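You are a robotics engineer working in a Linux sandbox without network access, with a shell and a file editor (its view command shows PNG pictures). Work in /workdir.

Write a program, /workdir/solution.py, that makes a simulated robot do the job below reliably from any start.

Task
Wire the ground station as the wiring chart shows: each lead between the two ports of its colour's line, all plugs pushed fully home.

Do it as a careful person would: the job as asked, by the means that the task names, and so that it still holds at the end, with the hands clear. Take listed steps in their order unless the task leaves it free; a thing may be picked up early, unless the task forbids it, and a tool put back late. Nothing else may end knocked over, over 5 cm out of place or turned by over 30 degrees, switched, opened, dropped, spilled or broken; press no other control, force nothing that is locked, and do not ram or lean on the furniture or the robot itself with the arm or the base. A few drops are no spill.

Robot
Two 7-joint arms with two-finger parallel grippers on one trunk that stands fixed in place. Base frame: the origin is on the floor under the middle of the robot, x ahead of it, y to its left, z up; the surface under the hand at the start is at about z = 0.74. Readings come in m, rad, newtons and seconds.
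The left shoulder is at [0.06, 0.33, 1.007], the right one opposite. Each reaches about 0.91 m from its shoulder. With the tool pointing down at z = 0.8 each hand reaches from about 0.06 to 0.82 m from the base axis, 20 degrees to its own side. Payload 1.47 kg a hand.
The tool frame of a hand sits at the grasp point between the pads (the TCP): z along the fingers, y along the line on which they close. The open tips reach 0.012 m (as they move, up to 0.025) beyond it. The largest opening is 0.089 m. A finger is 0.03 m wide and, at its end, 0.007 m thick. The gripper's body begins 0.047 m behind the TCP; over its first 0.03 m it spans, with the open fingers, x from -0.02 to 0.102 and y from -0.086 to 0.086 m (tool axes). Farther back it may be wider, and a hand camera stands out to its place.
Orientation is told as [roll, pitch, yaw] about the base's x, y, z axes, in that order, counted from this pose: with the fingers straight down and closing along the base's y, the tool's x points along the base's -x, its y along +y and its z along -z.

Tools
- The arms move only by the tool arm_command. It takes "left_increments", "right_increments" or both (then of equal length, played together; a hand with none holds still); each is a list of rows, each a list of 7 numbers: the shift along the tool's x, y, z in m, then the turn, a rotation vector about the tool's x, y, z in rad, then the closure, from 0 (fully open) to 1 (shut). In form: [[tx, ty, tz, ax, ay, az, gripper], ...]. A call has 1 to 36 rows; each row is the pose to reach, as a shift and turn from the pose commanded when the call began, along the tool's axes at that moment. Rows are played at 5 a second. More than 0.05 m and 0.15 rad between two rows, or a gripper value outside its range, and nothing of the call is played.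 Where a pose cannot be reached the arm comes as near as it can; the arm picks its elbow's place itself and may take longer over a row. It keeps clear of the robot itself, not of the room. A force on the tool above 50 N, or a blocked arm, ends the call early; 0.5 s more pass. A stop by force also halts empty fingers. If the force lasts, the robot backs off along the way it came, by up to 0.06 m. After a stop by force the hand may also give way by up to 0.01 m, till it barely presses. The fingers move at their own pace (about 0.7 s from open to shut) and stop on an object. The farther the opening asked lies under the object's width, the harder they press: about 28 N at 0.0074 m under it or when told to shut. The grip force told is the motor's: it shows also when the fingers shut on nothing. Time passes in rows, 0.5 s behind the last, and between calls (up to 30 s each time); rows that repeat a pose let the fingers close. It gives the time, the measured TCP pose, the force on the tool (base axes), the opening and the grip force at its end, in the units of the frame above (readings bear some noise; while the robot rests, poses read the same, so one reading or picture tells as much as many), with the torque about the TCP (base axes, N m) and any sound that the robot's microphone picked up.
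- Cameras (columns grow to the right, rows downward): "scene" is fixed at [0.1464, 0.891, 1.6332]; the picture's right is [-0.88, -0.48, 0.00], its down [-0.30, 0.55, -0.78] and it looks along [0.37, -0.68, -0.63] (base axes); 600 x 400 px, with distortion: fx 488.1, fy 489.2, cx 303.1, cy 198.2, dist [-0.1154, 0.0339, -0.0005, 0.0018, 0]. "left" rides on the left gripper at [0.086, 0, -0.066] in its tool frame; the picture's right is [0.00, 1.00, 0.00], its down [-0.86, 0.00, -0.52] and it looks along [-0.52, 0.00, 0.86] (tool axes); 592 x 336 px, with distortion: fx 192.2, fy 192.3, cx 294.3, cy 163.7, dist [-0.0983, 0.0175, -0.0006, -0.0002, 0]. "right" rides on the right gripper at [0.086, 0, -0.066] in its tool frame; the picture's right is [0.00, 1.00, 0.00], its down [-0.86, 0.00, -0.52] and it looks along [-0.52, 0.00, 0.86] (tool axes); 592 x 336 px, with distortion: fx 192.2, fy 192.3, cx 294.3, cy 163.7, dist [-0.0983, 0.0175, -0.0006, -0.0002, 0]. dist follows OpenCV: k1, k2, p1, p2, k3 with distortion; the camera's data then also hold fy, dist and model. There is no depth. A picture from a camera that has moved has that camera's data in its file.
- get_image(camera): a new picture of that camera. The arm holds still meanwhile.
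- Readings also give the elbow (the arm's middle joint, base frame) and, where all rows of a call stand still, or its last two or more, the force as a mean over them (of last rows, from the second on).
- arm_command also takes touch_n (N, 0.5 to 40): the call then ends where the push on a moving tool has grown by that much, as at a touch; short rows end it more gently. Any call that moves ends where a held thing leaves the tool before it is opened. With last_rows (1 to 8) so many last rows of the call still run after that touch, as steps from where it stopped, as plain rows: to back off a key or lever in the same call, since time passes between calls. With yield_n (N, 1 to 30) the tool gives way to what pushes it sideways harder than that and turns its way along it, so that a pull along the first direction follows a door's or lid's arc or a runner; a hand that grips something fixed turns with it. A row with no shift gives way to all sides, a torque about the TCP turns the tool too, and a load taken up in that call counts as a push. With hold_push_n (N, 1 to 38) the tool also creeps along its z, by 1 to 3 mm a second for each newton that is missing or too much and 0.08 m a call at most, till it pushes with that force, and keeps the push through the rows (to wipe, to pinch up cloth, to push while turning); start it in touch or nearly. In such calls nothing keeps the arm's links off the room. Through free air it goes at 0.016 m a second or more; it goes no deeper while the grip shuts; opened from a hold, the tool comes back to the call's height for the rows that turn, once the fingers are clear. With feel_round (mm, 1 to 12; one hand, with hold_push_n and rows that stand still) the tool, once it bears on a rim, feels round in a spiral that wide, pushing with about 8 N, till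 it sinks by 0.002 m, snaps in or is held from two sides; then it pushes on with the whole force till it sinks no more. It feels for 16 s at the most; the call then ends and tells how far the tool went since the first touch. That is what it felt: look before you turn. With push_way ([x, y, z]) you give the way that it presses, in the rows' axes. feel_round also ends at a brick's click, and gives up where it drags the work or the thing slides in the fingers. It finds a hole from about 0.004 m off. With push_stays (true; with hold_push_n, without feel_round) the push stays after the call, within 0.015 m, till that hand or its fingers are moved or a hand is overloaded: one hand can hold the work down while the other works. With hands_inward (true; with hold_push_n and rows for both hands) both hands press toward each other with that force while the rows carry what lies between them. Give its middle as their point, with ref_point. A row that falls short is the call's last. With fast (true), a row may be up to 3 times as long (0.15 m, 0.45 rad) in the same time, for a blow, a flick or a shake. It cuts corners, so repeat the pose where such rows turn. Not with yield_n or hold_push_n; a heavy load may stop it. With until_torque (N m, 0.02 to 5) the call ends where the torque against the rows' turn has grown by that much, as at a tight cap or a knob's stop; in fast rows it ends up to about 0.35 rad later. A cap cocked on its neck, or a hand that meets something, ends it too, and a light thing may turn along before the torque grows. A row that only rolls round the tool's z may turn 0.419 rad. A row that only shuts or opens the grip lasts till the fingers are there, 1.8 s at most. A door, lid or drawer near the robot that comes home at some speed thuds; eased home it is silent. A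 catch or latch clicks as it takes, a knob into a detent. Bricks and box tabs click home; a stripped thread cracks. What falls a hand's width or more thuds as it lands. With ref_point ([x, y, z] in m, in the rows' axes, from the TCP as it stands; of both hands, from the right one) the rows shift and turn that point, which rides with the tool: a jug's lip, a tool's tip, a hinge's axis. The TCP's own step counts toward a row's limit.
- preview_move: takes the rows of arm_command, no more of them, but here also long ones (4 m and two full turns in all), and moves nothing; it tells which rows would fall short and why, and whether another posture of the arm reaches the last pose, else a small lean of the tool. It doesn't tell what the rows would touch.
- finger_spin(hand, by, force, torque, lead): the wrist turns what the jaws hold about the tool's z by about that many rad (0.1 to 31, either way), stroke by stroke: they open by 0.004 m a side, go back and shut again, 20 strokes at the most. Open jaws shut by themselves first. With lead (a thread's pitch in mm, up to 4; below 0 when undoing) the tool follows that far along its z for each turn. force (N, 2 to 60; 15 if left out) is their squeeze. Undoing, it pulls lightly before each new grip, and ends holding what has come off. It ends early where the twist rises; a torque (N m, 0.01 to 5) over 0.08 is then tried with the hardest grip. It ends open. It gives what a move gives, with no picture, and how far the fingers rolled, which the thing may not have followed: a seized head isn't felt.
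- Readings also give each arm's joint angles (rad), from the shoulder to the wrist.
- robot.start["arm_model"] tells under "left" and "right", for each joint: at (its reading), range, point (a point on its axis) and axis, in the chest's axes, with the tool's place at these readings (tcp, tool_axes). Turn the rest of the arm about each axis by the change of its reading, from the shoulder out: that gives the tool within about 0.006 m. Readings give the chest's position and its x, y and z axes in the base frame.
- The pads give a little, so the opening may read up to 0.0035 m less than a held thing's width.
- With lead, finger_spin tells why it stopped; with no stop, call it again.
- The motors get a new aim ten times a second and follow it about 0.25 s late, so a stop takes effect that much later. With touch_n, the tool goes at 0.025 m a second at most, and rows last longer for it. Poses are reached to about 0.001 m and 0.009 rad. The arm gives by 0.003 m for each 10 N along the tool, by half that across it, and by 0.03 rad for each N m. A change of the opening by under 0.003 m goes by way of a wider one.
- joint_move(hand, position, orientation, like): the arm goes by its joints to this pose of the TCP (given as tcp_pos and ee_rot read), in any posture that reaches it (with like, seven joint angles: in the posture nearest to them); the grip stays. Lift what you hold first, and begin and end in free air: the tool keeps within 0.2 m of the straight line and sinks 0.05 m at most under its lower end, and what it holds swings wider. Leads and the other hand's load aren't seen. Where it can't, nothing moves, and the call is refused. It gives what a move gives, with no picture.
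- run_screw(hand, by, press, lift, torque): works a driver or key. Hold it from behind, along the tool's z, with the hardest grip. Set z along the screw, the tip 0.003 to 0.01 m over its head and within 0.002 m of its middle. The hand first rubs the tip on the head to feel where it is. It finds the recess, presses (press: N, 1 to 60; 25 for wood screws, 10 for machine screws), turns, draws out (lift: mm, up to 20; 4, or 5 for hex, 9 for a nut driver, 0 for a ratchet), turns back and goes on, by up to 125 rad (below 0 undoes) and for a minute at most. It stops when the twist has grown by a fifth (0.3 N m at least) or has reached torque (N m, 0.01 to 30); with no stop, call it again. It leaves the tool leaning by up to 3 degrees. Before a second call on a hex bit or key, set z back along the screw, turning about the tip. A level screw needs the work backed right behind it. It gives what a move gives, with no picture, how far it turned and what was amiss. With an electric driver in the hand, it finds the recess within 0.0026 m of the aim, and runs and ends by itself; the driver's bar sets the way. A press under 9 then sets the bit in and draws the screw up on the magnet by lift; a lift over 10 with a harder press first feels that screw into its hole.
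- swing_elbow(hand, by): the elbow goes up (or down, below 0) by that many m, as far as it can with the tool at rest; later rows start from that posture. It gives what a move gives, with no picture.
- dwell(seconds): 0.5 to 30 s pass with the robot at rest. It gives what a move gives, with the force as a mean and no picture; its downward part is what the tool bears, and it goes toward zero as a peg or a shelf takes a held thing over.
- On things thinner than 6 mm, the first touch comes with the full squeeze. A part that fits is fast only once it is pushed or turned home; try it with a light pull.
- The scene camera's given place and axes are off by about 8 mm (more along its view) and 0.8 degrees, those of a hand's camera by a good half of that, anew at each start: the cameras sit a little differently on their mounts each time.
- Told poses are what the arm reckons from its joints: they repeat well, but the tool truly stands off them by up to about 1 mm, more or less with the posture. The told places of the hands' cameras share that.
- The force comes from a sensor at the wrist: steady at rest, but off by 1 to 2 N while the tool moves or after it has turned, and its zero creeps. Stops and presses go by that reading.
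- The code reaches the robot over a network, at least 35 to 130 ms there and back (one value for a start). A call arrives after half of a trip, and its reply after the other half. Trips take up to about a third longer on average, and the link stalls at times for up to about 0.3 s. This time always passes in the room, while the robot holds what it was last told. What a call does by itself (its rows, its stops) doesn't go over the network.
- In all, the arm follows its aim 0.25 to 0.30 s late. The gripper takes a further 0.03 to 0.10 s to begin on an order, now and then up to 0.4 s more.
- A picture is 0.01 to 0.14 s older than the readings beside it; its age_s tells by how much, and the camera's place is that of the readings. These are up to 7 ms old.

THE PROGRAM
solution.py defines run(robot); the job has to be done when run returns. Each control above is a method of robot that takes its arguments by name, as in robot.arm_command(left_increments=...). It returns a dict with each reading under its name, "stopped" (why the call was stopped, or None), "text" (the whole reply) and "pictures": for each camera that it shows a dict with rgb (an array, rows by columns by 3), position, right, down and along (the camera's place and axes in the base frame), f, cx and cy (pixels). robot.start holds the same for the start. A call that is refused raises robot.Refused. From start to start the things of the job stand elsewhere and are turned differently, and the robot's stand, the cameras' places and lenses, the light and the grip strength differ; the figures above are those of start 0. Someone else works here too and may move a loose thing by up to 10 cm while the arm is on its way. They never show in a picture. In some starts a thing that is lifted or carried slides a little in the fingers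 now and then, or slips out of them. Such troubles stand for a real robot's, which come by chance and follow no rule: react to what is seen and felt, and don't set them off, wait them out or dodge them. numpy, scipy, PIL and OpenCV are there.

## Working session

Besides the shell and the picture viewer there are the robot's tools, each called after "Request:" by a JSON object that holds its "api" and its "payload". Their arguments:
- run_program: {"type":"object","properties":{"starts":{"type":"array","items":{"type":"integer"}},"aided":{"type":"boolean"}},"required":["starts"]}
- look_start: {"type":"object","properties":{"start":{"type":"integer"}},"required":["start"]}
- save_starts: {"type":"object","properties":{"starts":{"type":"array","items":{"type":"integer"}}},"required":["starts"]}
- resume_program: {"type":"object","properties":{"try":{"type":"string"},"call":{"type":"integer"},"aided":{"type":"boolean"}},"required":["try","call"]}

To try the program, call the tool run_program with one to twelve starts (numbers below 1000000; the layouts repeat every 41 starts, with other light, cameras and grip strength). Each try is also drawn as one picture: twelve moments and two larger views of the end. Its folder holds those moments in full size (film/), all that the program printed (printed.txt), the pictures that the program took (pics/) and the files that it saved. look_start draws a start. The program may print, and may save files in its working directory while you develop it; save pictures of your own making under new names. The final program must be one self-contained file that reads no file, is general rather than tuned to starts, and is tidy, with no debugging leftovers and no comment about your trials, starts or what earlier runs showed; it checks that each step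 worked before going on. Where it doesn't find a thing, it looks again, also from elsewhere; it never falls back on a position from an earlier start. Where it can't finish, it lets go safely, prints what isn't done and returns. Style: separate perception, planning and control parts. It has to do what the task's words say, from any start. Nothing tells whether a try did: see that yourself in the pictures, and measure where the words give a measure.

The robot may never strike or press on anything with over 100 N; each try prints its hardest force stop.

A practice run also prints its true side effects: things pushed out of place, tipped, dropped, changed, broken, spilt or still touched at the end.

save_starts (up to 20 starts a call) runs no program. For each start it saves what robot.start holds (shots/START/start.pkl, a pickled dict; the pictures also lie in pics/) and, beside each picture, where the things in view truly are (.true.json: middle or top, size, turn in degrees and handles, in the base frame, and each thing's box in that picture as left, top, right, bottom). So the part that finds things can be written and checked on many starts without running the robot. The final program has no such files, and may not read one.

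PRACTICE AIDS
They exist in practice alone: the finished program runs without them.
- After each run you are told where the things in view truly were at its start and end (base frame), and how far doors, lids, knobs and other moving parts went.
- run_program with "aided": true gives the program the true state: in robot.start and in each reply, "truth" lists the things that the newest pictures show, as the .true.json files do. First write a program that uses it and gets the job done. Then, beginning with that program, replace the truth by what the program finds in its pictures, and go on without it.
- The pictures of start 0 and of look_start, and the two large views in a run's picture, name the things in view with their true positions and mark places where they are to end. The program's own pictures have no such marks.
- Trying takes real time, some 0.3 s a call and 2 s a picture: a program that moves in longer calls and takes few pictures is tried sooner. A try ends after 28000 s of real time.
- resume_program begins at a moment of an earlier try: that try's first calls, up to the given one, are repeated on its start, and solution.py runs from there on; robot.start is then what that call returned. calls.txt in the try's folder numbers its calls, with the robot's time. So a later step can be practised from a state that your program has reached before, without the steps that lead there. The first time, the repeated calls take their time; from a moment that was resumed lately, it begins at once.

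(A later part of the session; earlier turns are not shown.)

View /workdir/v/a.png

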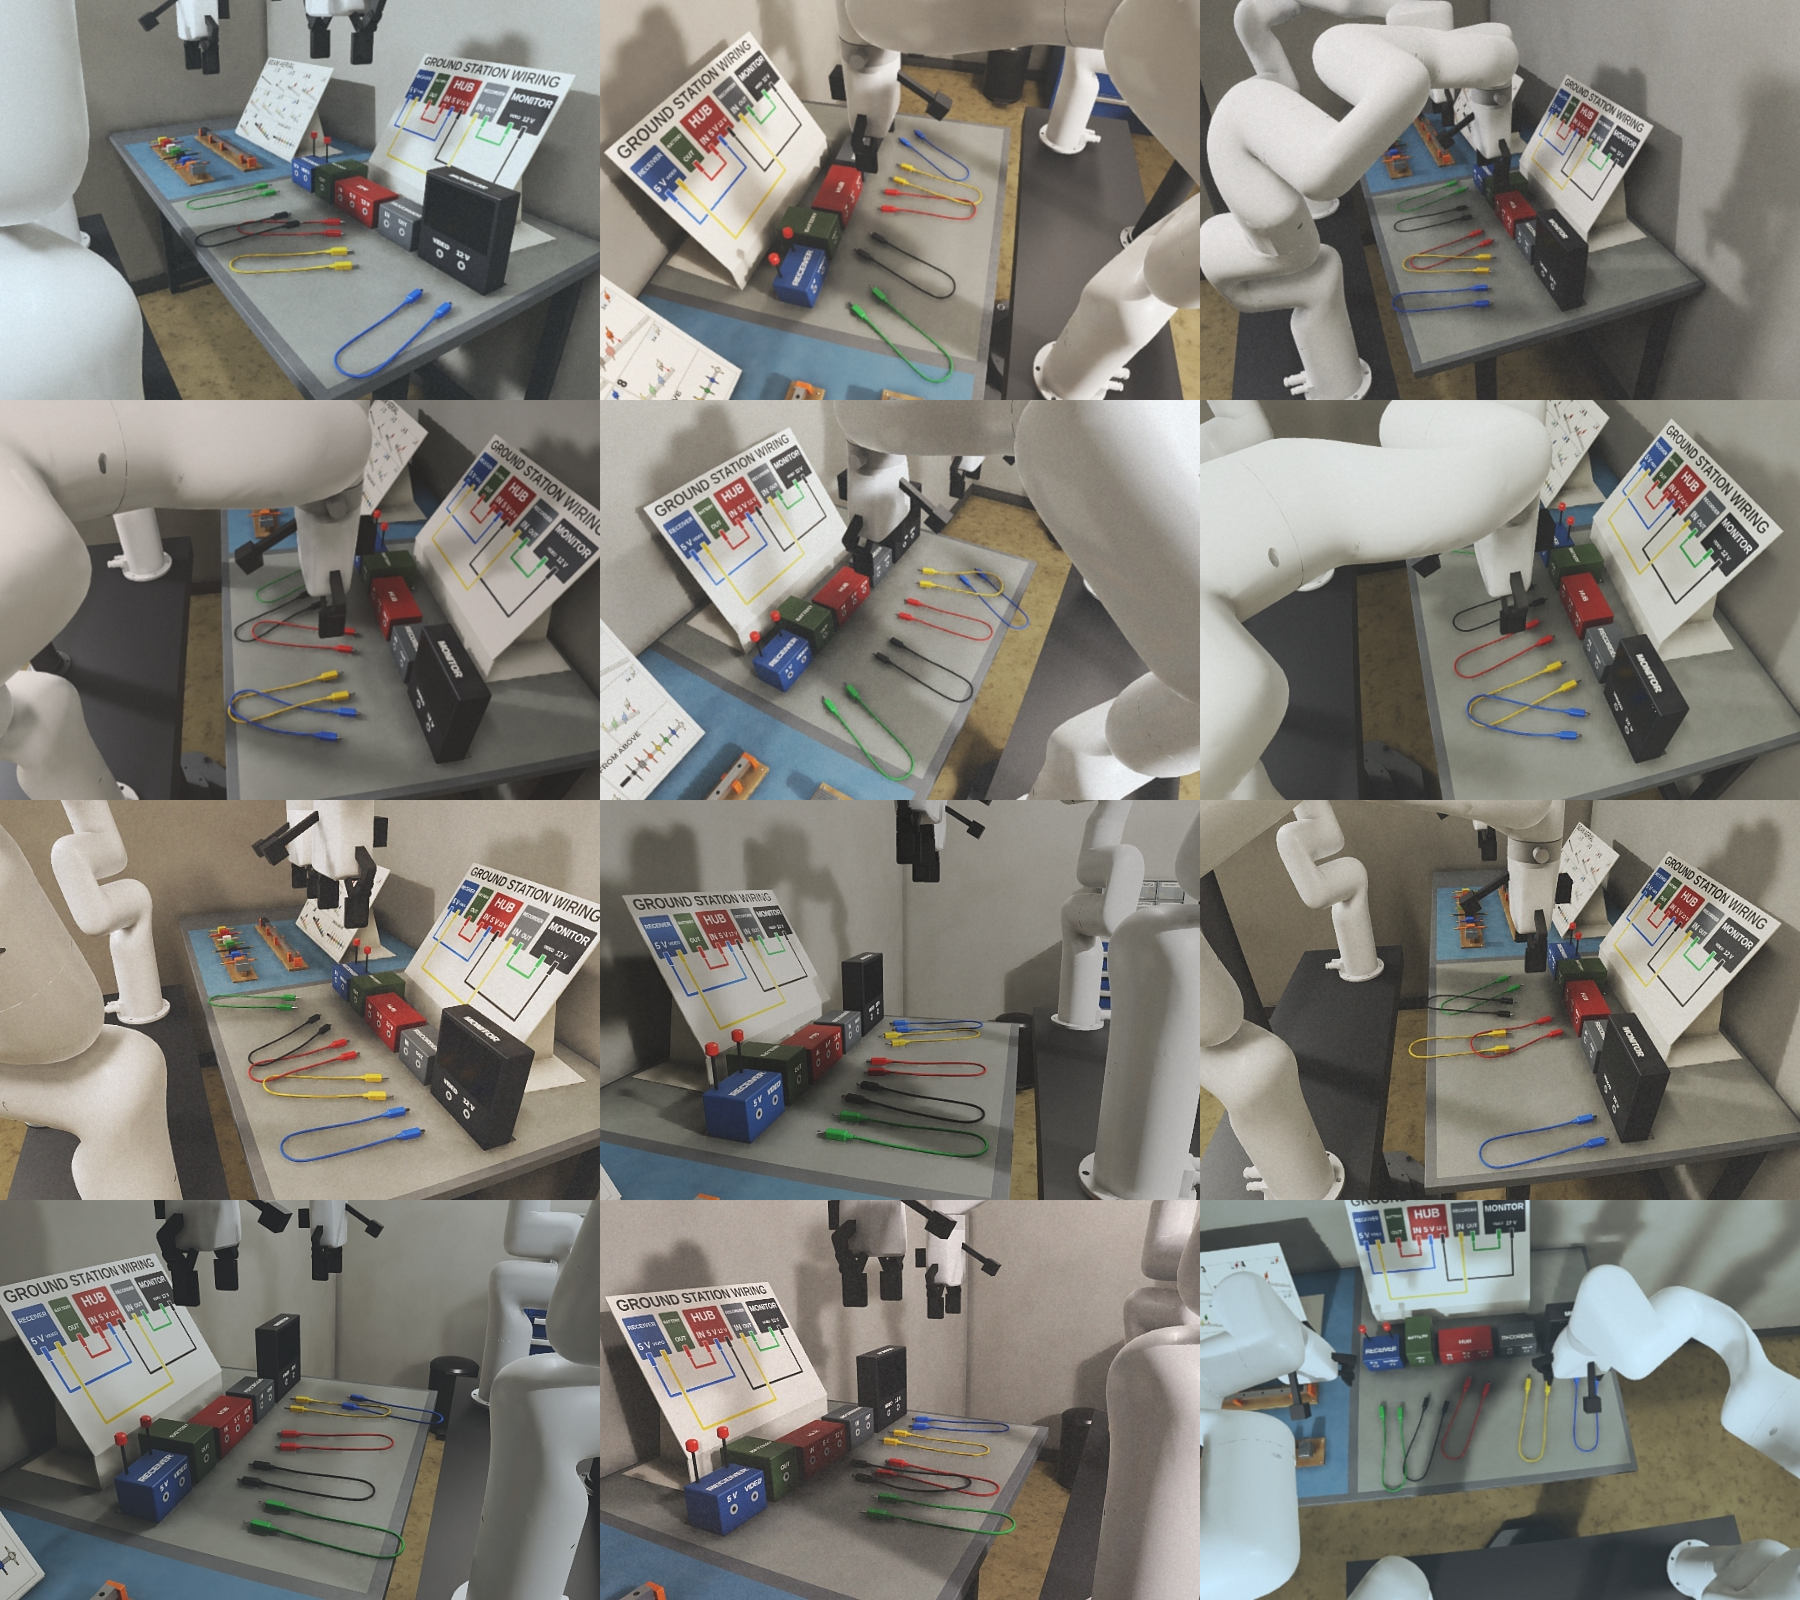

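View /workdir/v/b.png

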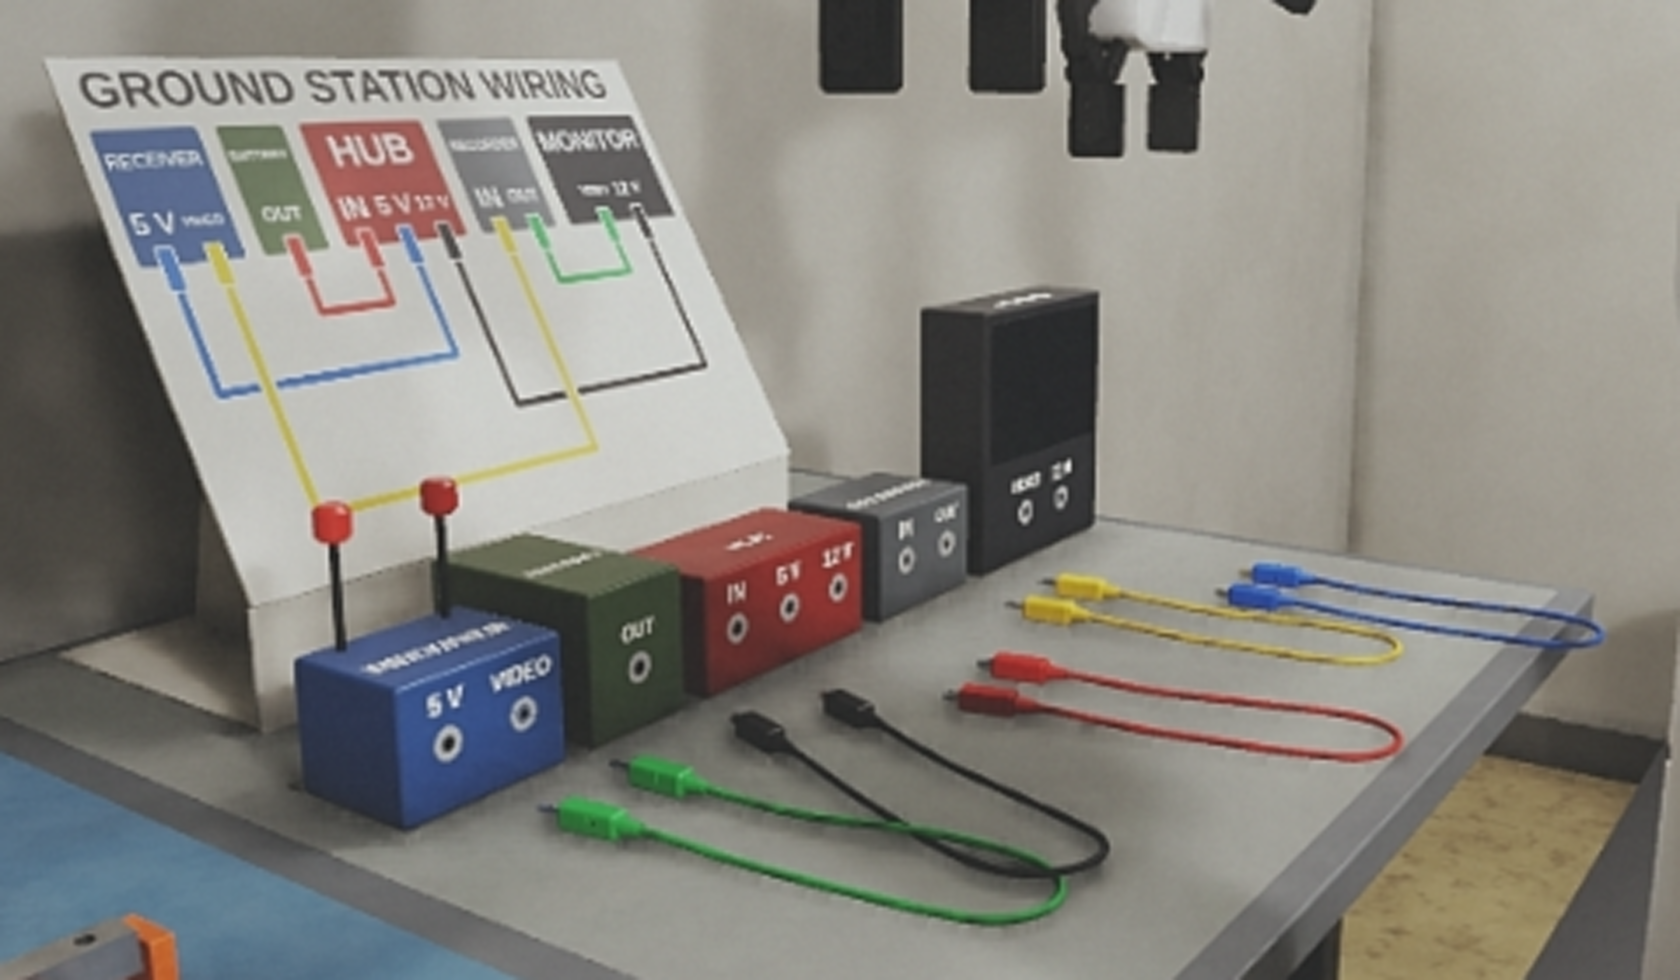

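```bash
cd /workdir; cat > lib0.py <<'EOF'
import numpy as np, pickle, time
from scipy.spatial.transform import Rotation as Rot
DOWN=np.diag([-1.,1.,-1.])
def ori(yaw=0.,tilt=0.,roll=0.):
    return Rot.from_euler('xyz',[roll,-tilt,yaw]).as_matrix()@DOWN
class Arm:
    def __init__(s,robot,name):
        s.robot=robot; s.name=name; s.r=robot.start; s.grip=0.; s.n=0
    @property
    def p(s): return np.array(s.r[s.name+'_tcp_pos'])
    @property
    def R(s): return Rot.from_euler('xyz',s.r[s.name+'_ee_rot']).as_matrix()@DOWN
    def move(s,p=None,R=None,grip=None,step=0.04,hold=0,**kw):
        p0,R0=s.p,s.R
        d=R0.T@(np.array(p)-p0) if p is not None else np.zeros(3)
        w=Rot.from_matrix(R0.T@R).as_rotvec() if R is not None else np.zeros(3)
        if grip is not None: s.grip=grip
        n=int(max(1,np.ceil(np.linalg.norm(d)/step),np.ceil(np.linalg.norm(w)/0.13)))
        rows=[[*(d*k/n),*(w*k/n),s.grip] for k in range(1,n+1)]
        rows+= [rows[-1]]*hold
        rows=[[float(x) for x in r] for r in rows]
        t=time.time()
        s.r=s.robot.arm_command(**{s.name+'_increments':rows},**kw)
        print(f"{s.name} t={s.r['time']} real={time.time()-t:.1f} p={s.p} want={None if p is None else np.round(p,4)} rot={s.r[s.name+'_ee_rot']} F={s.r[s.name+'_force']} w={s.r[s.name+'_width']} g={s.r[s.name+'_gripper_force']} stop={s.r['stopped']} pics={list(s.r['pictures'])}")
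        return s.r
    def shot(s,tag,cam=None):
        t=time.time()
        r=s.robot.get_image(camera=cam or s.name)
        pickle.dump(r,open(f'{tag}.pkl','wb'))
        print('shot',tag,round(time.time()-t,1))
        return r
EOF
cat lib0.py > solution.py; cat >> solution.py <<'EOF'
def run(robot):
    L=Arm(robot,'left')
    print(robot.start.keys())
    r=L.move([0.5,0.2,0.9],ori(0,0.5))
    print(r['text']); print(r.keys())
    r=L.shot('a0'); print(r['text'],r.keys()); print(r.get('truth'))
    L.move([0.55,0.05,0.95],ori(0,0.8)); L.shot('a1')
    L.move([0.55,0.2,0.83],ori(0,0.6)); L.shot('a2')
    L.move([0.55,0.05,0.83],ori(0,0.6)); L.shot('a3')
    L.move([0.55,-0.1,0.83],ori(0,0.6)); L.shot('a4')
    L.move([0.466,0.091,0.83],ori(0.21,0.26),grip=0.6); L.shot('a5')
    L.move([0.466,0.091,0.78],ori(0.21,0.26),grip=0.6); L.shot('a6')
    L.shot('s6','scene')
    r=L.move([0.466,0.091,0.745],ori(0.21,0.26),grip=0.6,touch_n=3,step=0.003); L.shot('a7')
    print(r['text'])
    L.shot('s7','scene')
    L.move(L.p+[0,0,0.002])
    r=L.move(grip=1,hold=3); L.shot('a8')
    print(r['text'])
    L.move(L.p+[0,0,0.05]); r=L.shot('a9');print(r.get('truth'))
    L.shot('s9','scene')
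EOF
```

```text
(no output)
```

Request:
{"api": "run_program", "payload": {"starts": [4], "aided": true}}

```text
start 4: the program ran to its end; ended at 16 s after 24 calls; force stops 0; side effects: station red lead a is still touched; picture: runs/002_start4/film.png
truly, at the start (base frame, m): red lead middle [0.353, 0.039, 0.743]; red plug middle [0.466, 0.091, 0.746], turned -78.0 degrees; red plug middle [0.477, 0.04, 0.746], turned -78.0 degrees; blue lead middle [0.307, -0.191, 0.743]; blue plug middle [0.425, -0.15, 0.746], turned -83.0 degrees; blue plug middle [0.431, -0.202, 0.746], turned -83.0 degrees; black lead middle [0.411, 0.201, 0.743]; black plug middle [0.534, 0.186, 0.746], turned -109.0 degrees; black plug middle [0.517, 0.137, 0.746], turned -109.0 degrees; yellow lead middle [0.398, -0.099, 0.743]; yellow plug middle [0.517, -0.058, 0.746], turned -83.0 degrees; yellow plug middle [0.524, -0.11, 0.746], turned -83.0 degrees; green lead middle [0.413, 0.265, 0.743]; green plug middle [0.532, 0.307, 0.746], turned -82.0 degrees; green plug middle [0.539, 0.255, 0.746], turned -86.0 degrees; signal booster middle [0.38, 0.504, 0.769], turned -90.0 degrees
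truly, at the end (base frame, m): red lead middle [0.355, 0.041, 0.756]; red plug middle [0.465, 0.093, 0.795], turned -78.0 degrees; red plug middle [0.477, 0.04, 0.746], turned -78.0 degrees; blue lead middle [0.307, -0.191, 0.743]; blue plug middle [0.425, -0.15, 0.746], turned -83.0 degrees; blue plug middle [0.431, -0.202, 0.746], turned -83.0 degrees; black lead middle [0.411, 0.201, 0.743]; black plug middle [0.534, 0.186, 0.746], turned -109.0 degrees; black plug middle [0.517, 0.137, 0.746], turned -109.0 degrees; yellow lead middle [0.398, -0.099, 0.743]; yellow plug middle [0.517, -0.058, 0.746], turned -83.0 degrees; yellow plug middle [0.524, -0.11, 0.746], turned -83.0 degrees; green lead middle [0.413, 0.265, 0.743]; green plug middle [0.532, 0.307, 0.746], turned -82.0 degrees; green plug middle [0.539, 0.255, 0.746], turned -86.0 degrees; wiring chart middle [0.829, 0.11, 0.903], turned -90.0 degrees
p=None pics=[]
shot a9 1.1
[{'name': 'red lead', 'centre': [0.355, 0.041, 0.756], 'corners': [[0.28, 0.046, 0.746], [0.29, 0.006, 0.742], [0.45, 0.034, 0.746], [0.438, 0.087, 0.796]], 'top_z': 0.796}, {'name': 'red plug', 'centre': [0.465, 0.093, 0.795], 'size': [0.012, 0.012, 0.04], 'yaw': -78.0, 'tilt': 90, 'foot_top_z': [0.789, 0.802]}, {'name': 'red plug', 'centre': [0.477, 0.04, 0.746], 'size': [0.012, 0.012, 0.04], 'yaw': -78.0, 'tilt': 90, 'foot_top_z': [0.74, 0.752]}, {'name': 'blue lead', 'centre': [0.307, -0.191, 0.743], 'corners': [[0.232, -0.179, 0.742], [0.237, -0.22, 0.742], [0.403, -0.205, 0.746], [0.397, -0.154, 0.746]], 'top_z': 0.746}, {'name': 'blue plug', 'centre': [0.425, -0.15, 0.746], 'size': [0.012, 0.012, 0.04], 'yaw': -83.0, 'tilt': 90, 'foot_top_z': [0.74, 0.752]}, {'name': 'blue plug', 'centre': [0.431, -0.202, 0.746], 'size': [0.012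, 0.012, 0.04], 'yaw': -83.0, 'tilt': 90, 'foot_top_z': [0.74, 0.752]}, {'name': 'black lead', 'centre': [0.411, 0.201, 0.743], 'corners': [[0.335, 0.206, 0.745], [0.491, 0.146, 0.746], [0.508, 0.195, 0.746], [0.349, 0.244, 0.745]], 'top_z': 0.746}, {'name': 'black plug', 'centre': [0.534, 0.186, 0.746], 'size': [0.012, 0.012, 0.04], 'yaw': -109.0, 'tilt': 90, 'foot_top_z': [0.74, 0.752]}, {'name': 'black plug', 'centre': [0.517, 0.137, 0.746], 'size': [0.012, 0.012, 0.04], 'yaw': -109.0, 'tilt': 90, 'foot_top_z': [0.74, 0.752]}, {'name': 'yellow lead', 'centre': [0.398, -0.099, 0.743], 'corners': [[0.323, -0.088, 0.742], [0.328, -0.128, 0.742], [0.494, -0.113, 0.746], [0.488, -0.062, 0.746]], 'top_z': 0.746}, {'name': 'yellow plug', 'centre': [0.517, -0.058, 0.746], 'size': [0.012, 0.012, 0.044], 'yaw': -83.0, 'tilt': 90, 'foot_top_z': [0.74, 0.752]}, {'name': 'yellow plug', 'centre': [0.524, -0.11, 0.746], 'size': [0.012, 0.012, 0.044], 'yaw': -83.0, 'tilt': 90, 'foot_top_z': [0.74, 0.752]}, {'name': 'green lead', 'centre': [0.413, 0.265, 0.743], 'corners': [[0.338, 0.274, 0.742], [0.343, 0.234, 0.742], [0.509, 0.253, 0.746], [0.503, 0.302, 0.746]], 'top_z': 0.746}, {'name': 'green plug', 'centre': [0.532, 0.307, 0.746], 'size': [0.012, 0.012, 0.044], 'yaw': -82.0, 'tilt': 90, 'foot_top_z': [0.74, 0.752]}, {'name': 'green plug', 'centre': [0.539, 0.255, 0.746], 'size': [0.012, 0.012, 0.044], 'yaw': -86.0, 'tilt': 90, 'foot_top_z': [0.74, 0.752]}, {'name': 'wiring chart', 'centre': [0.829, 0.11, 0.903], 'size': [0.42, 0.193, 0.325], 'yaw': -90.0, 'tilt': 0, 'foot_top_z': [0.74, 1.065]}]
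shot s9 1.0
```

```bash
cd /workdir; ls runs/002_start4 runs/002_start4/*/; cut -c1-260 runs/002_start4/printed.txt | grep -v "^right\|^chest"; head -5 runs/002_start4/calls.txt | cut -c1-200
cat > mont.py <<'EOF'
import sys,cv2,numpy as np,pickle
def load(f):
    if f.endswith('.pkl'):
        r=pickle.load(open(f,'rb')); p=list(r['pictures'].values())[0]; return p['rgb'][...,::-1].copy()
    return cv2.imread(f)
def mont(ims,cols,s=1.,out='v/a.png'):
    ims=[cv2.resize(i,None,fx=s,fy=s,interpolation=cv2.INTER_CUBIC if s>=1 else cv2.INTER_AREA) for i in ims]
    h=max(i.shape[0] for i in ims); w=max(i.shape[1] for i in ims)
    rows=(len(ims)+cols-1)//cols
    o=np.zeros((rows*h,cols*w,3),np.uint8)
    for k,i in enumerate(ims):
        if i.ndim==2: i=cv2.cvtColor(i,cv2.COLOR_GRAY2BGR)
        o[k//cols*h:k//cols*h+i.shape[0],k%cols*w:k%cols*w+i.shape[1]]=i
    cv2.imwrite(out,o)
if __name__=='__main__':
    mont([load(f) for f in sys.argv[3:]],int(sys.argv[1]),float(sys.argv[2]))
EOF
python3 mont.py 2 1.5 runs/002_start4/a{0,1,2,3,4,5,6,9}.pkl
```

```text
runs/002_start4:
a0.pkl
a1.pkl
a2.pkl
a3.pkl
a4.pkl
a5.pkl
a6.pkl
a7.pkl
a8.pkl
a9.pkl
calls.txt
film
film.png
pics
printed.txt
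s6.pkl
s7.pkl
s9.pkl
solution.py

runs/002_start4/film/:
00_0s.png
01_5s.png
02_5s.png
03_10s.png
04_10s.png
05_10s.png
06_10s.png
07_12s.png
08_12s.png
09_16s.png
10_16s.png
11_16s.png

runs/002_start4/pics/:
000_left.json
000_left.png
000_right.json
000_right.png
000_scene.json
000_scene.png
002_left.json
002_left.png
004_left.json
004_left.png
007_left.json
007_left.png
009_left.json
009_left.png
011_left.json
011_left.png
013_left.json
013_left.png
016_left.json
016_left.png
017_scene.json
017_scene.png
019_left.json
019_left.png
020_scene.json
020_scene.png
023_left.json
023_left.png
025_left.json
025_left.png
026_scene.json
026_scene.png
dict_keys(['stopped', 'text', 'time', 'left_tcp_pos', 'left_ee_rot', 'left_force', 'left_ft_torque', 'left_width', 'left_gripper_force', 'left_joint angles', 'left_elbow', 'right_tcp_pos', 'right_ee_rot', 'right_force', 'right_ft_torque', 'right_width', 'right
left t=1.8 real=1.7 p=[0.5003 0.2005 0.9005] want=[0.5 0.2 0.9] rot=[0.0, -0.496, -0.002] F=[-1.4, -1.9, 0.2] w=0.0887 g=0.1 stop=None pics=[]
time: 1.8
left_tcp_pos: [0.5003, 0.2005, 0.9005]
left_ee_rot: [0.0, -0.496, -0.002]
left_force: [-1.4, -1.9, 0.2]
left_ft_torque: [0.25, -0.16, 0.12]
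left_width: 0.0887
left_gripper_force: 0.1
left_joint angles: [1.089, -0.215, -0.829, 2.564, -0.876, 0.351, -2.133]
left_elbow: [0.0808, 0.373, 1.3009]
left joints allow a turn about the tool's z of: [1.222, -5.411]
dict_keys(['stopped', 'text', 'time', 'left_tcp_pos', 'left_ee_rot', 'left_force', 'left_ft_torque', 'left_width', 'left_gripper_force', 'left_joint angles', 'left_elbow', 'right_tcp_pos', 'right_ee_rot', 'right_force', 'right_ft_torque', 'right_width', 'right
shot a0 1.2
taken dict_keys(['stopped', 'text', 'taken', 'truth', 'pictures'])
[{'name': 'red lead', 'centre': [0.353, 0.039, 0.743], 'corners': [[0.277, 0.043, 0.742], [0.286, 0.004, 0.742], [0.45, 0.034, 0.746], [0.439, 0.085, 0.746]], 'top_z': 0.746}, {'name': 'red plug', 'centre': [0.466, 0.091, 0.746], 'size': [0.012, 0.012, 0.04], 
left t=3.4 real=1.8 p=[0.5506 0.0487 0.95  ] want=[0.55 0.05 0.95] rot=[0.003, -0.803, 0.002] F=[-1.7, -2.7, 0.5] w=0.0887 g=0.0 stop=None pics=[]
shot a1 1.2
left t=5.0 real=1.2 p=[0.5499 0.2006 0.8294] want=[0.55 0.2  0.83] rot=[-0.002, -0.602, 0.0] F=[-1.6, -2.3, -0.1] w=0.0887 g=0.0 stop=None pics=[]
shot a2 1.1
left t=6.5 real=1.0 p=[0.5503 0.0496 0.8306] want=[0.55 0.05 0.83] rot=[-0.002, -0.601, 0.0] F=[-1.4, -2.2, 0.4] w=0.0887 g=0.2 stop=None pics=[]
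shot a3 0.8
left t=7.7 real=1.0 p=[ 0.5492 -0.0296  0.8296] want=[ 0.55 -0.1   0.83] rot=[0.0, -0.599, -0.002] F=[-1.2, -1.9, 0.2] w=0.0887 g=0.1 stop=None pics=[]
shot a4 0.8
left t=9.1 real=1.1 p=[0.4655 0.0914 0.83  ] want=[0.466 0.091 0.83 ] rot=[-0.003, -0.258, 0.209] F=[0.0, -1.4, 0.6] w=0.0356 g=0.0 stop=None pics=[]
shot a5 0.9
left t=10.1 real=0.8 p=[0.4666 0.0909 0.7803] want=[0.466 0.091 0.78 ] rot=[0.004, -0.26, 0.215] F=[0.1, -1.7, 0.8] w=0.0356 g=0.1 stop=None pics=[]
shot a6 1.1
shot s6 0.7
left t=11.9 real=1.7 p=[0.467  0.0908 0.7688] want=[0.466 0.091 0.745] rot=[0.004, -0.258, 0.215] F=[0.0, 0.1, 0.1] w=0.0356 g=0.1 stop=stopped in row 6 (left hand): the force on the tool changed by as much as was asked; the commanded pose now lies on the row'
shot a7 0.8
time: 11.9
left_tcp_pos: [0.467, 0.0908, 0.7688]
left_ee_rot: [0.004, -0.258, 0.215]
left_force: [0.0, 0.1, 0.1]
left_ft_torque: [-0.01, 0.0, 0.0]
left_width: 0.0356
left_gripper_force: 0.1
left_joint angles: [0.77, 0.302, -0.213, 2.382, -0.414, 0.305, -1.972]
left_elbow: [0.1661, 0.2431, 1.2708]
left joints allow a turn about the tool's z of: [1.222, -6.109]
stopped in row 6 (left hand): the force on the tool changed by as much as was asked; the commanded pose now lies on the row's line, as far along as the tool got
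shot s7 0.7
left t=12.8 real=0.9 p=[0.4665 0.0906 0.7713] want=[0.467  0.0908 0.7708] rot=[0.003, -0.26, 0.213] F=[-0.2, 0.1, -0.2] w=0.0356 g=0.1 stop=None pics=[]
left t=14.6 real=2.8 p=[0.4665 0.0907 0.7714] want=None rot=[0.003, -0.26, 0.213] F=[-0.1, -0.1, 0.1] w=0.0121 g=27.5 stop=None pics=[]
shot a8 0.9
time: 14.6
left_tcp_pos: [0.4665, 0.0907, 0.7714]
left_ee_rot: [0.003, -0.26, 0.213]
left_force: [-0.1, -0.1, 0.1]
left_mean force: [-0.22, 0.04, 0.0]
left_ft_torque: [0.0, -0.03, -0.01]
left_width: 0.0121
left_gripper_force: 27.5
left_joint angles: [0.77, 0.295, -0.213, 2.384, -0.414, 0.311, -1.972]
left_elbow: [0.1639, 0.245, 1.2719]
left joints allow a turn about the tool's z of: [1.222, -6.109]
left t=15.8 real=2.9 p=[0.4661 0.0917 0.8206] want=[0.4665 0.0907 0.8214] rot=[0.004, -0.26, 0.215] F=[0.0, 0.0, -0.4] w=0.0121 g=27.8 stop=None pics=[]
shot a9 1.1
[{'name': 'red lead', 'centre': [0.355, 0.041, 0.756], 'corners': [[0.28, 0.046, 0.746], [0.29, 0.006, 0.742], [0.45, 0.034, 0.746], [0.438, 0.087, 0.796]], 'top_z': 0.796}, {'name': 'red plug', 'centre': [0.465, 0.093, 0.795], 'size': [0.012, 0.012, 0.04], 'y
shot s9 1.0
1 1.8 s arm_command
2 1.8 s get_image
3 3.4 s arm_command
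4 3.5 s get_image
5 5.0 s arm_command
```

View /workdir/v/a.png

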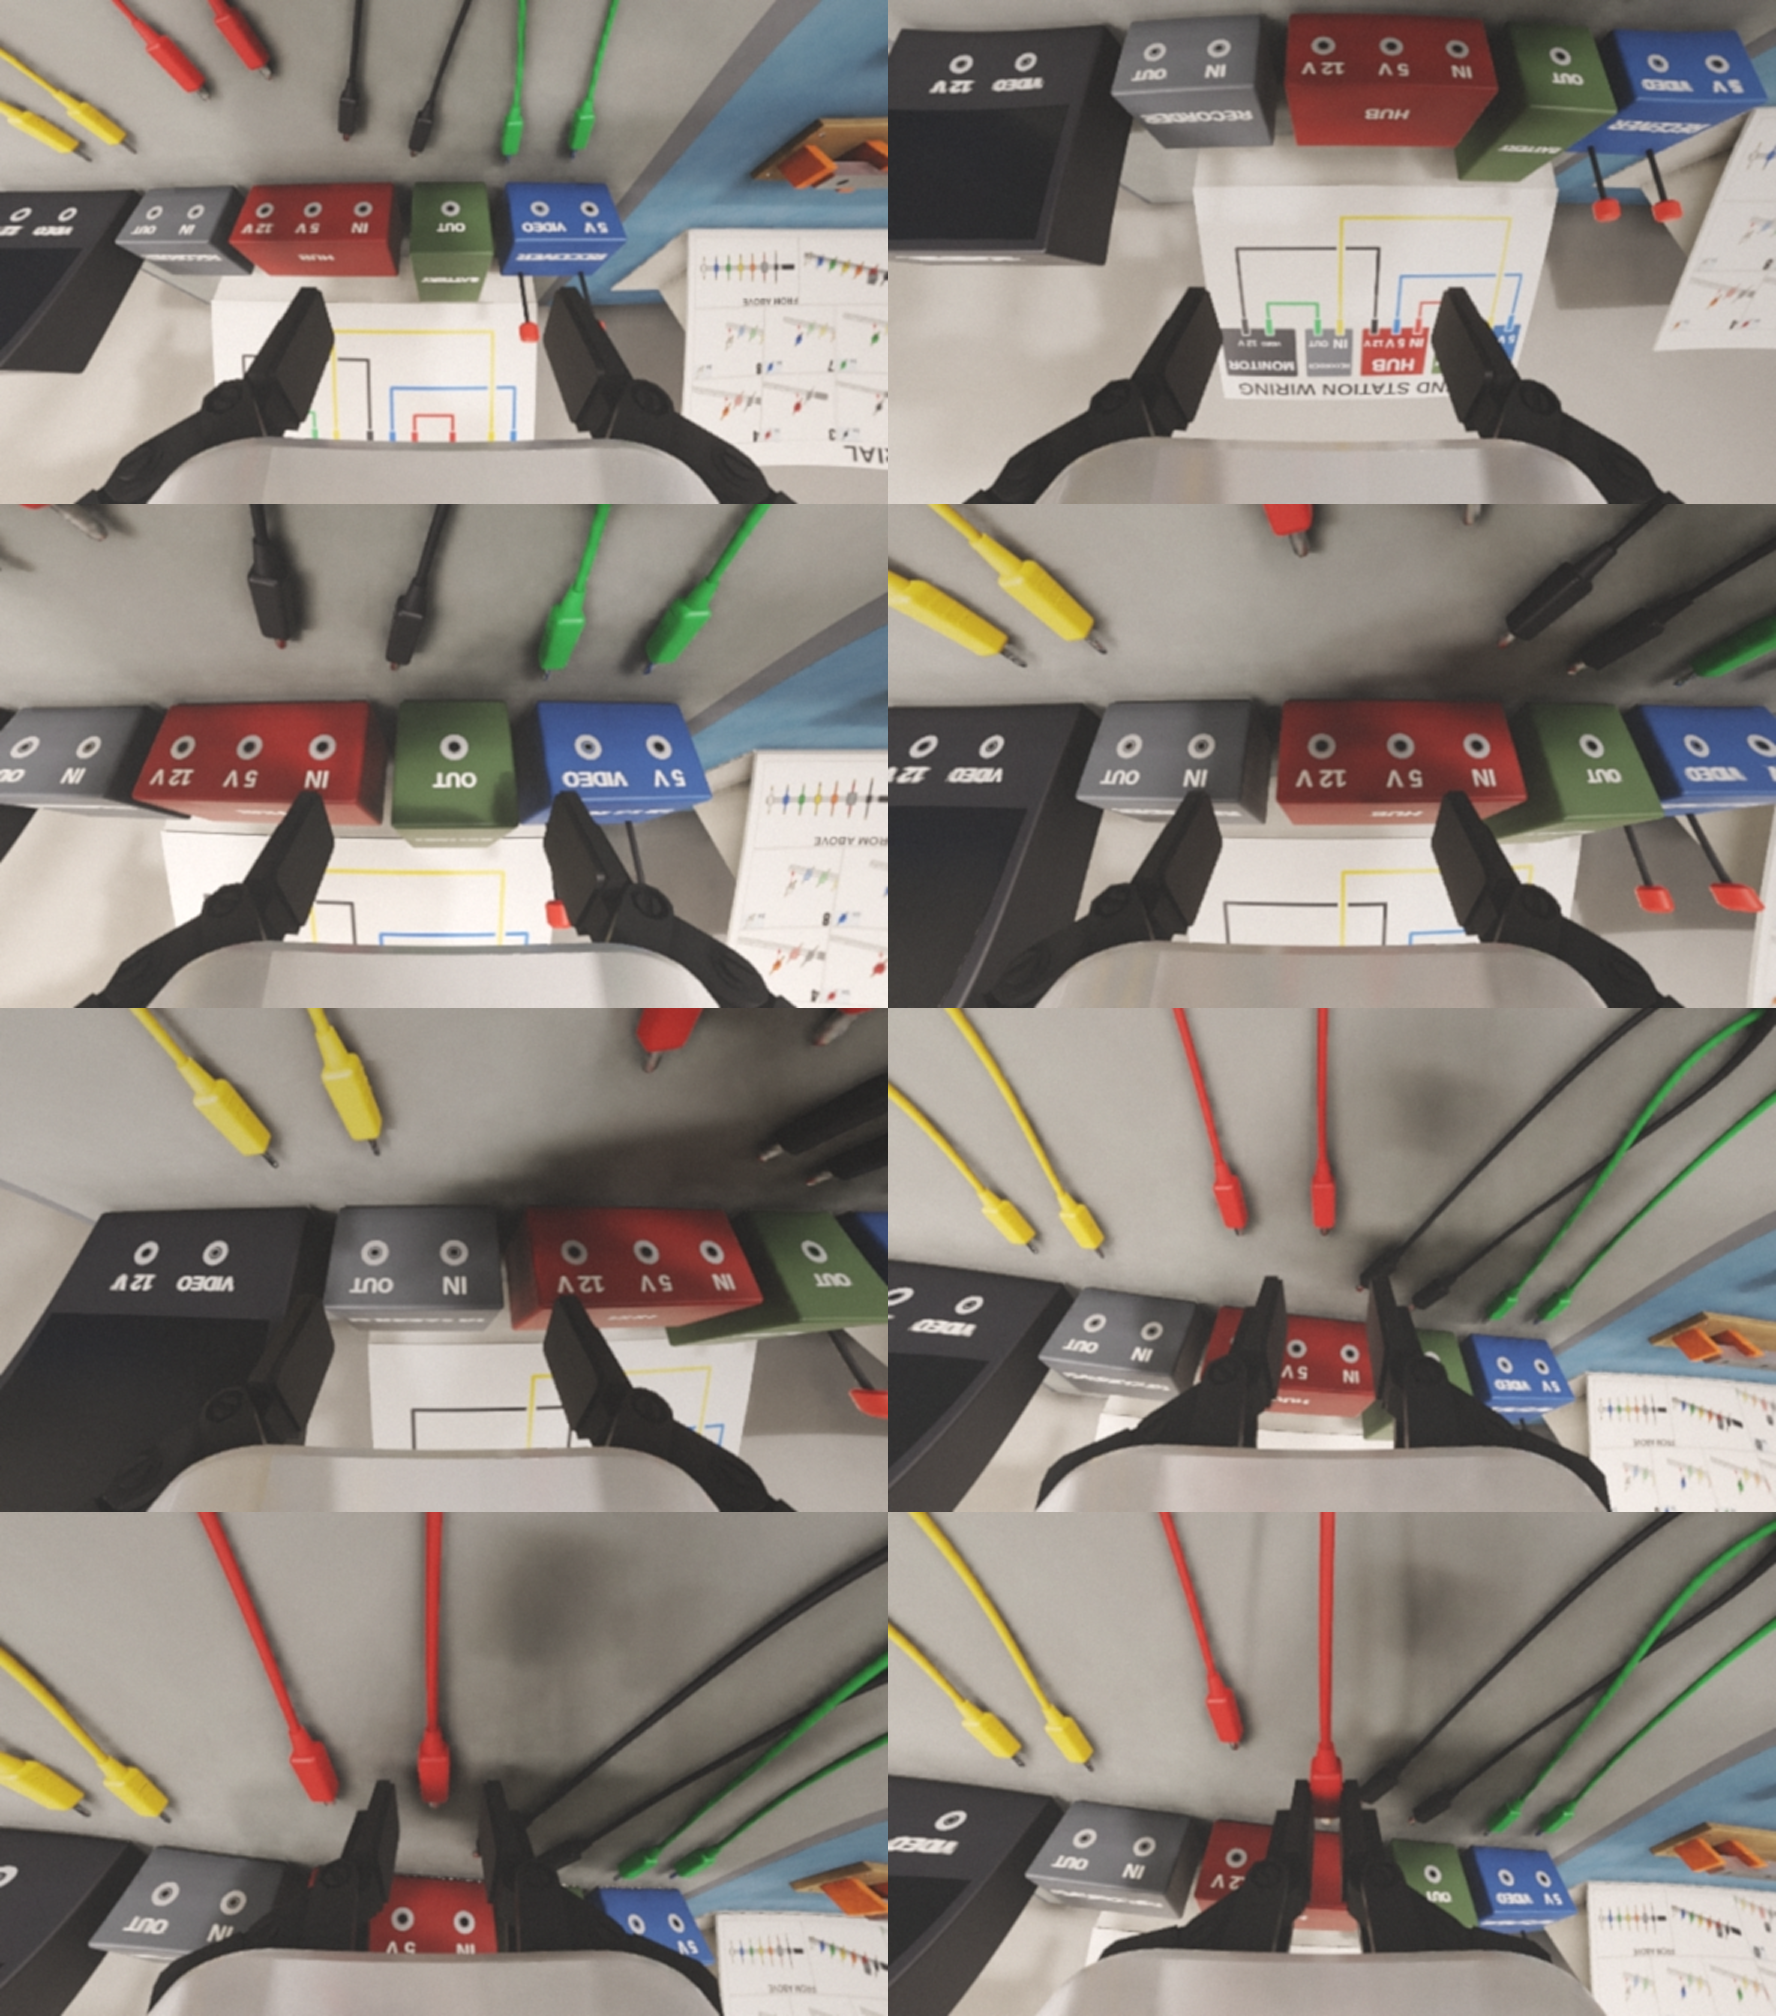

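```bash
cd /workdir; python3 -c "
from mont import *
d='runs/002_start4/'
a=load(d+'a9.pkl')[140:240,230:360]
b=load(d+'a3.pkl')[20:120,20:150]
c=load(d+'a2.pkl')[120:220,330:460]
e=load(d+'s9.pkl')[210:310,280:410]
f=load(d+'a4.pkl')[20:120,130:260]
g=load(d+'a7.pkl')[140:240,190:320]
mont([a,b,c,e,f,g],3,4.5)
"
```

```text
(no output)
```

View /workdir/v/a.png

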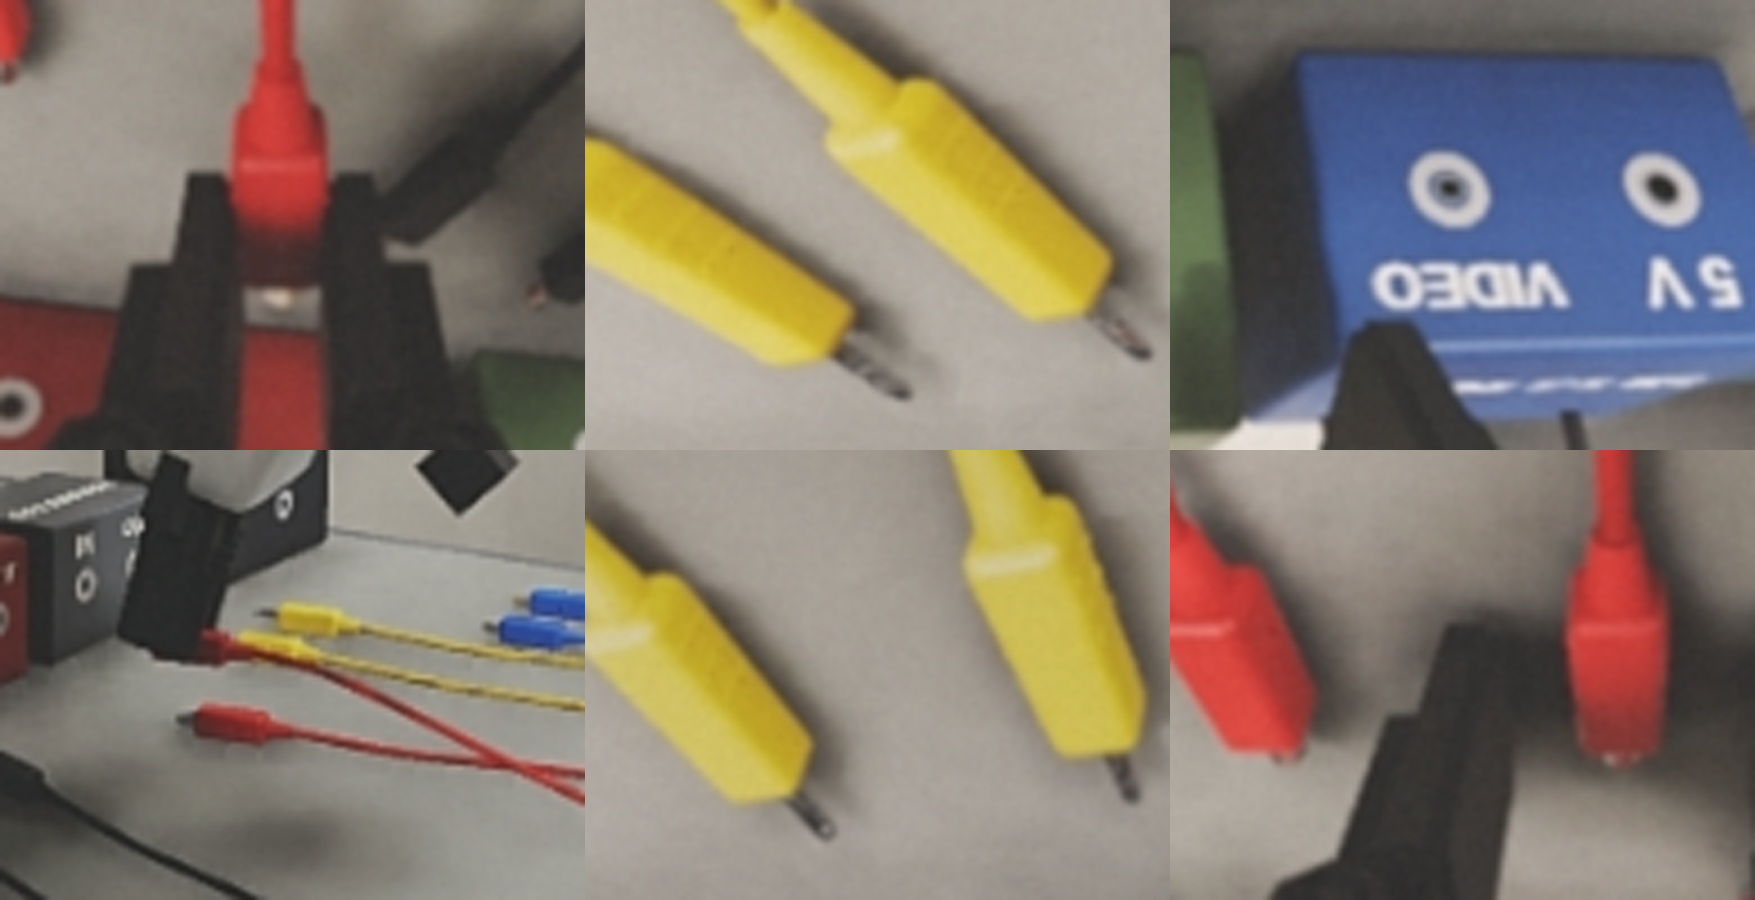

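```bash
cd /workdir; cat lib0.py > solution.py; cat >> solution.py <<'EOF'
def run(robot):
    import builtins
    L=Arm(robot,'left'); R=Arm(robot,'right')
    T=robot.start['truth']
    xs=max(t['centre'][0] for t in T if 'plug' in t['name'])
    yc=np.mean([t['centre'][1] for t in T if 'plug' in t['name']])
    for A,B,s in ((L,R,1),(R,L,-1)):
        B.r=A.r if s==1 else B.r
        B.move([0.35,-s*0.42,1.05],ori(0,0))
        A.r=B.r
        k=0
        A.move([0.42,s*0.05,1.0],ori(0,0.7)); A.shot(f'{A.name}{k}'); k+=1
        for dx,y,z,yaw,tilt,roll in ((-0.04,0.2,0.86,0,0.5,0),(-0.04,0.2,0.86,-0.5,0.3,0),(-0.03,0.1,0.84,0,0.6,0.3),(-0.03,0.0,0.86,0.5,0.45,0),(-0.03,-0.05,0.86,0,0.6,-0.3),(-0.04,-0.05,0.84,-0.4,0.3,0)):
            A.move([xs+dx,yc+s*y,z],ori(s*yaw,tilt,s*roll)); A.shot(f'{A.name}{k}'); pickle.dump(A.r,open(f'{A.name}{k}_r.pkl','wb')); k+=1
        A.move([0.42,s*0.1,1.0],ori(0,0.2))
    print('\n'*3+'.'*3000)
EOF
```

```text
(no output)
```

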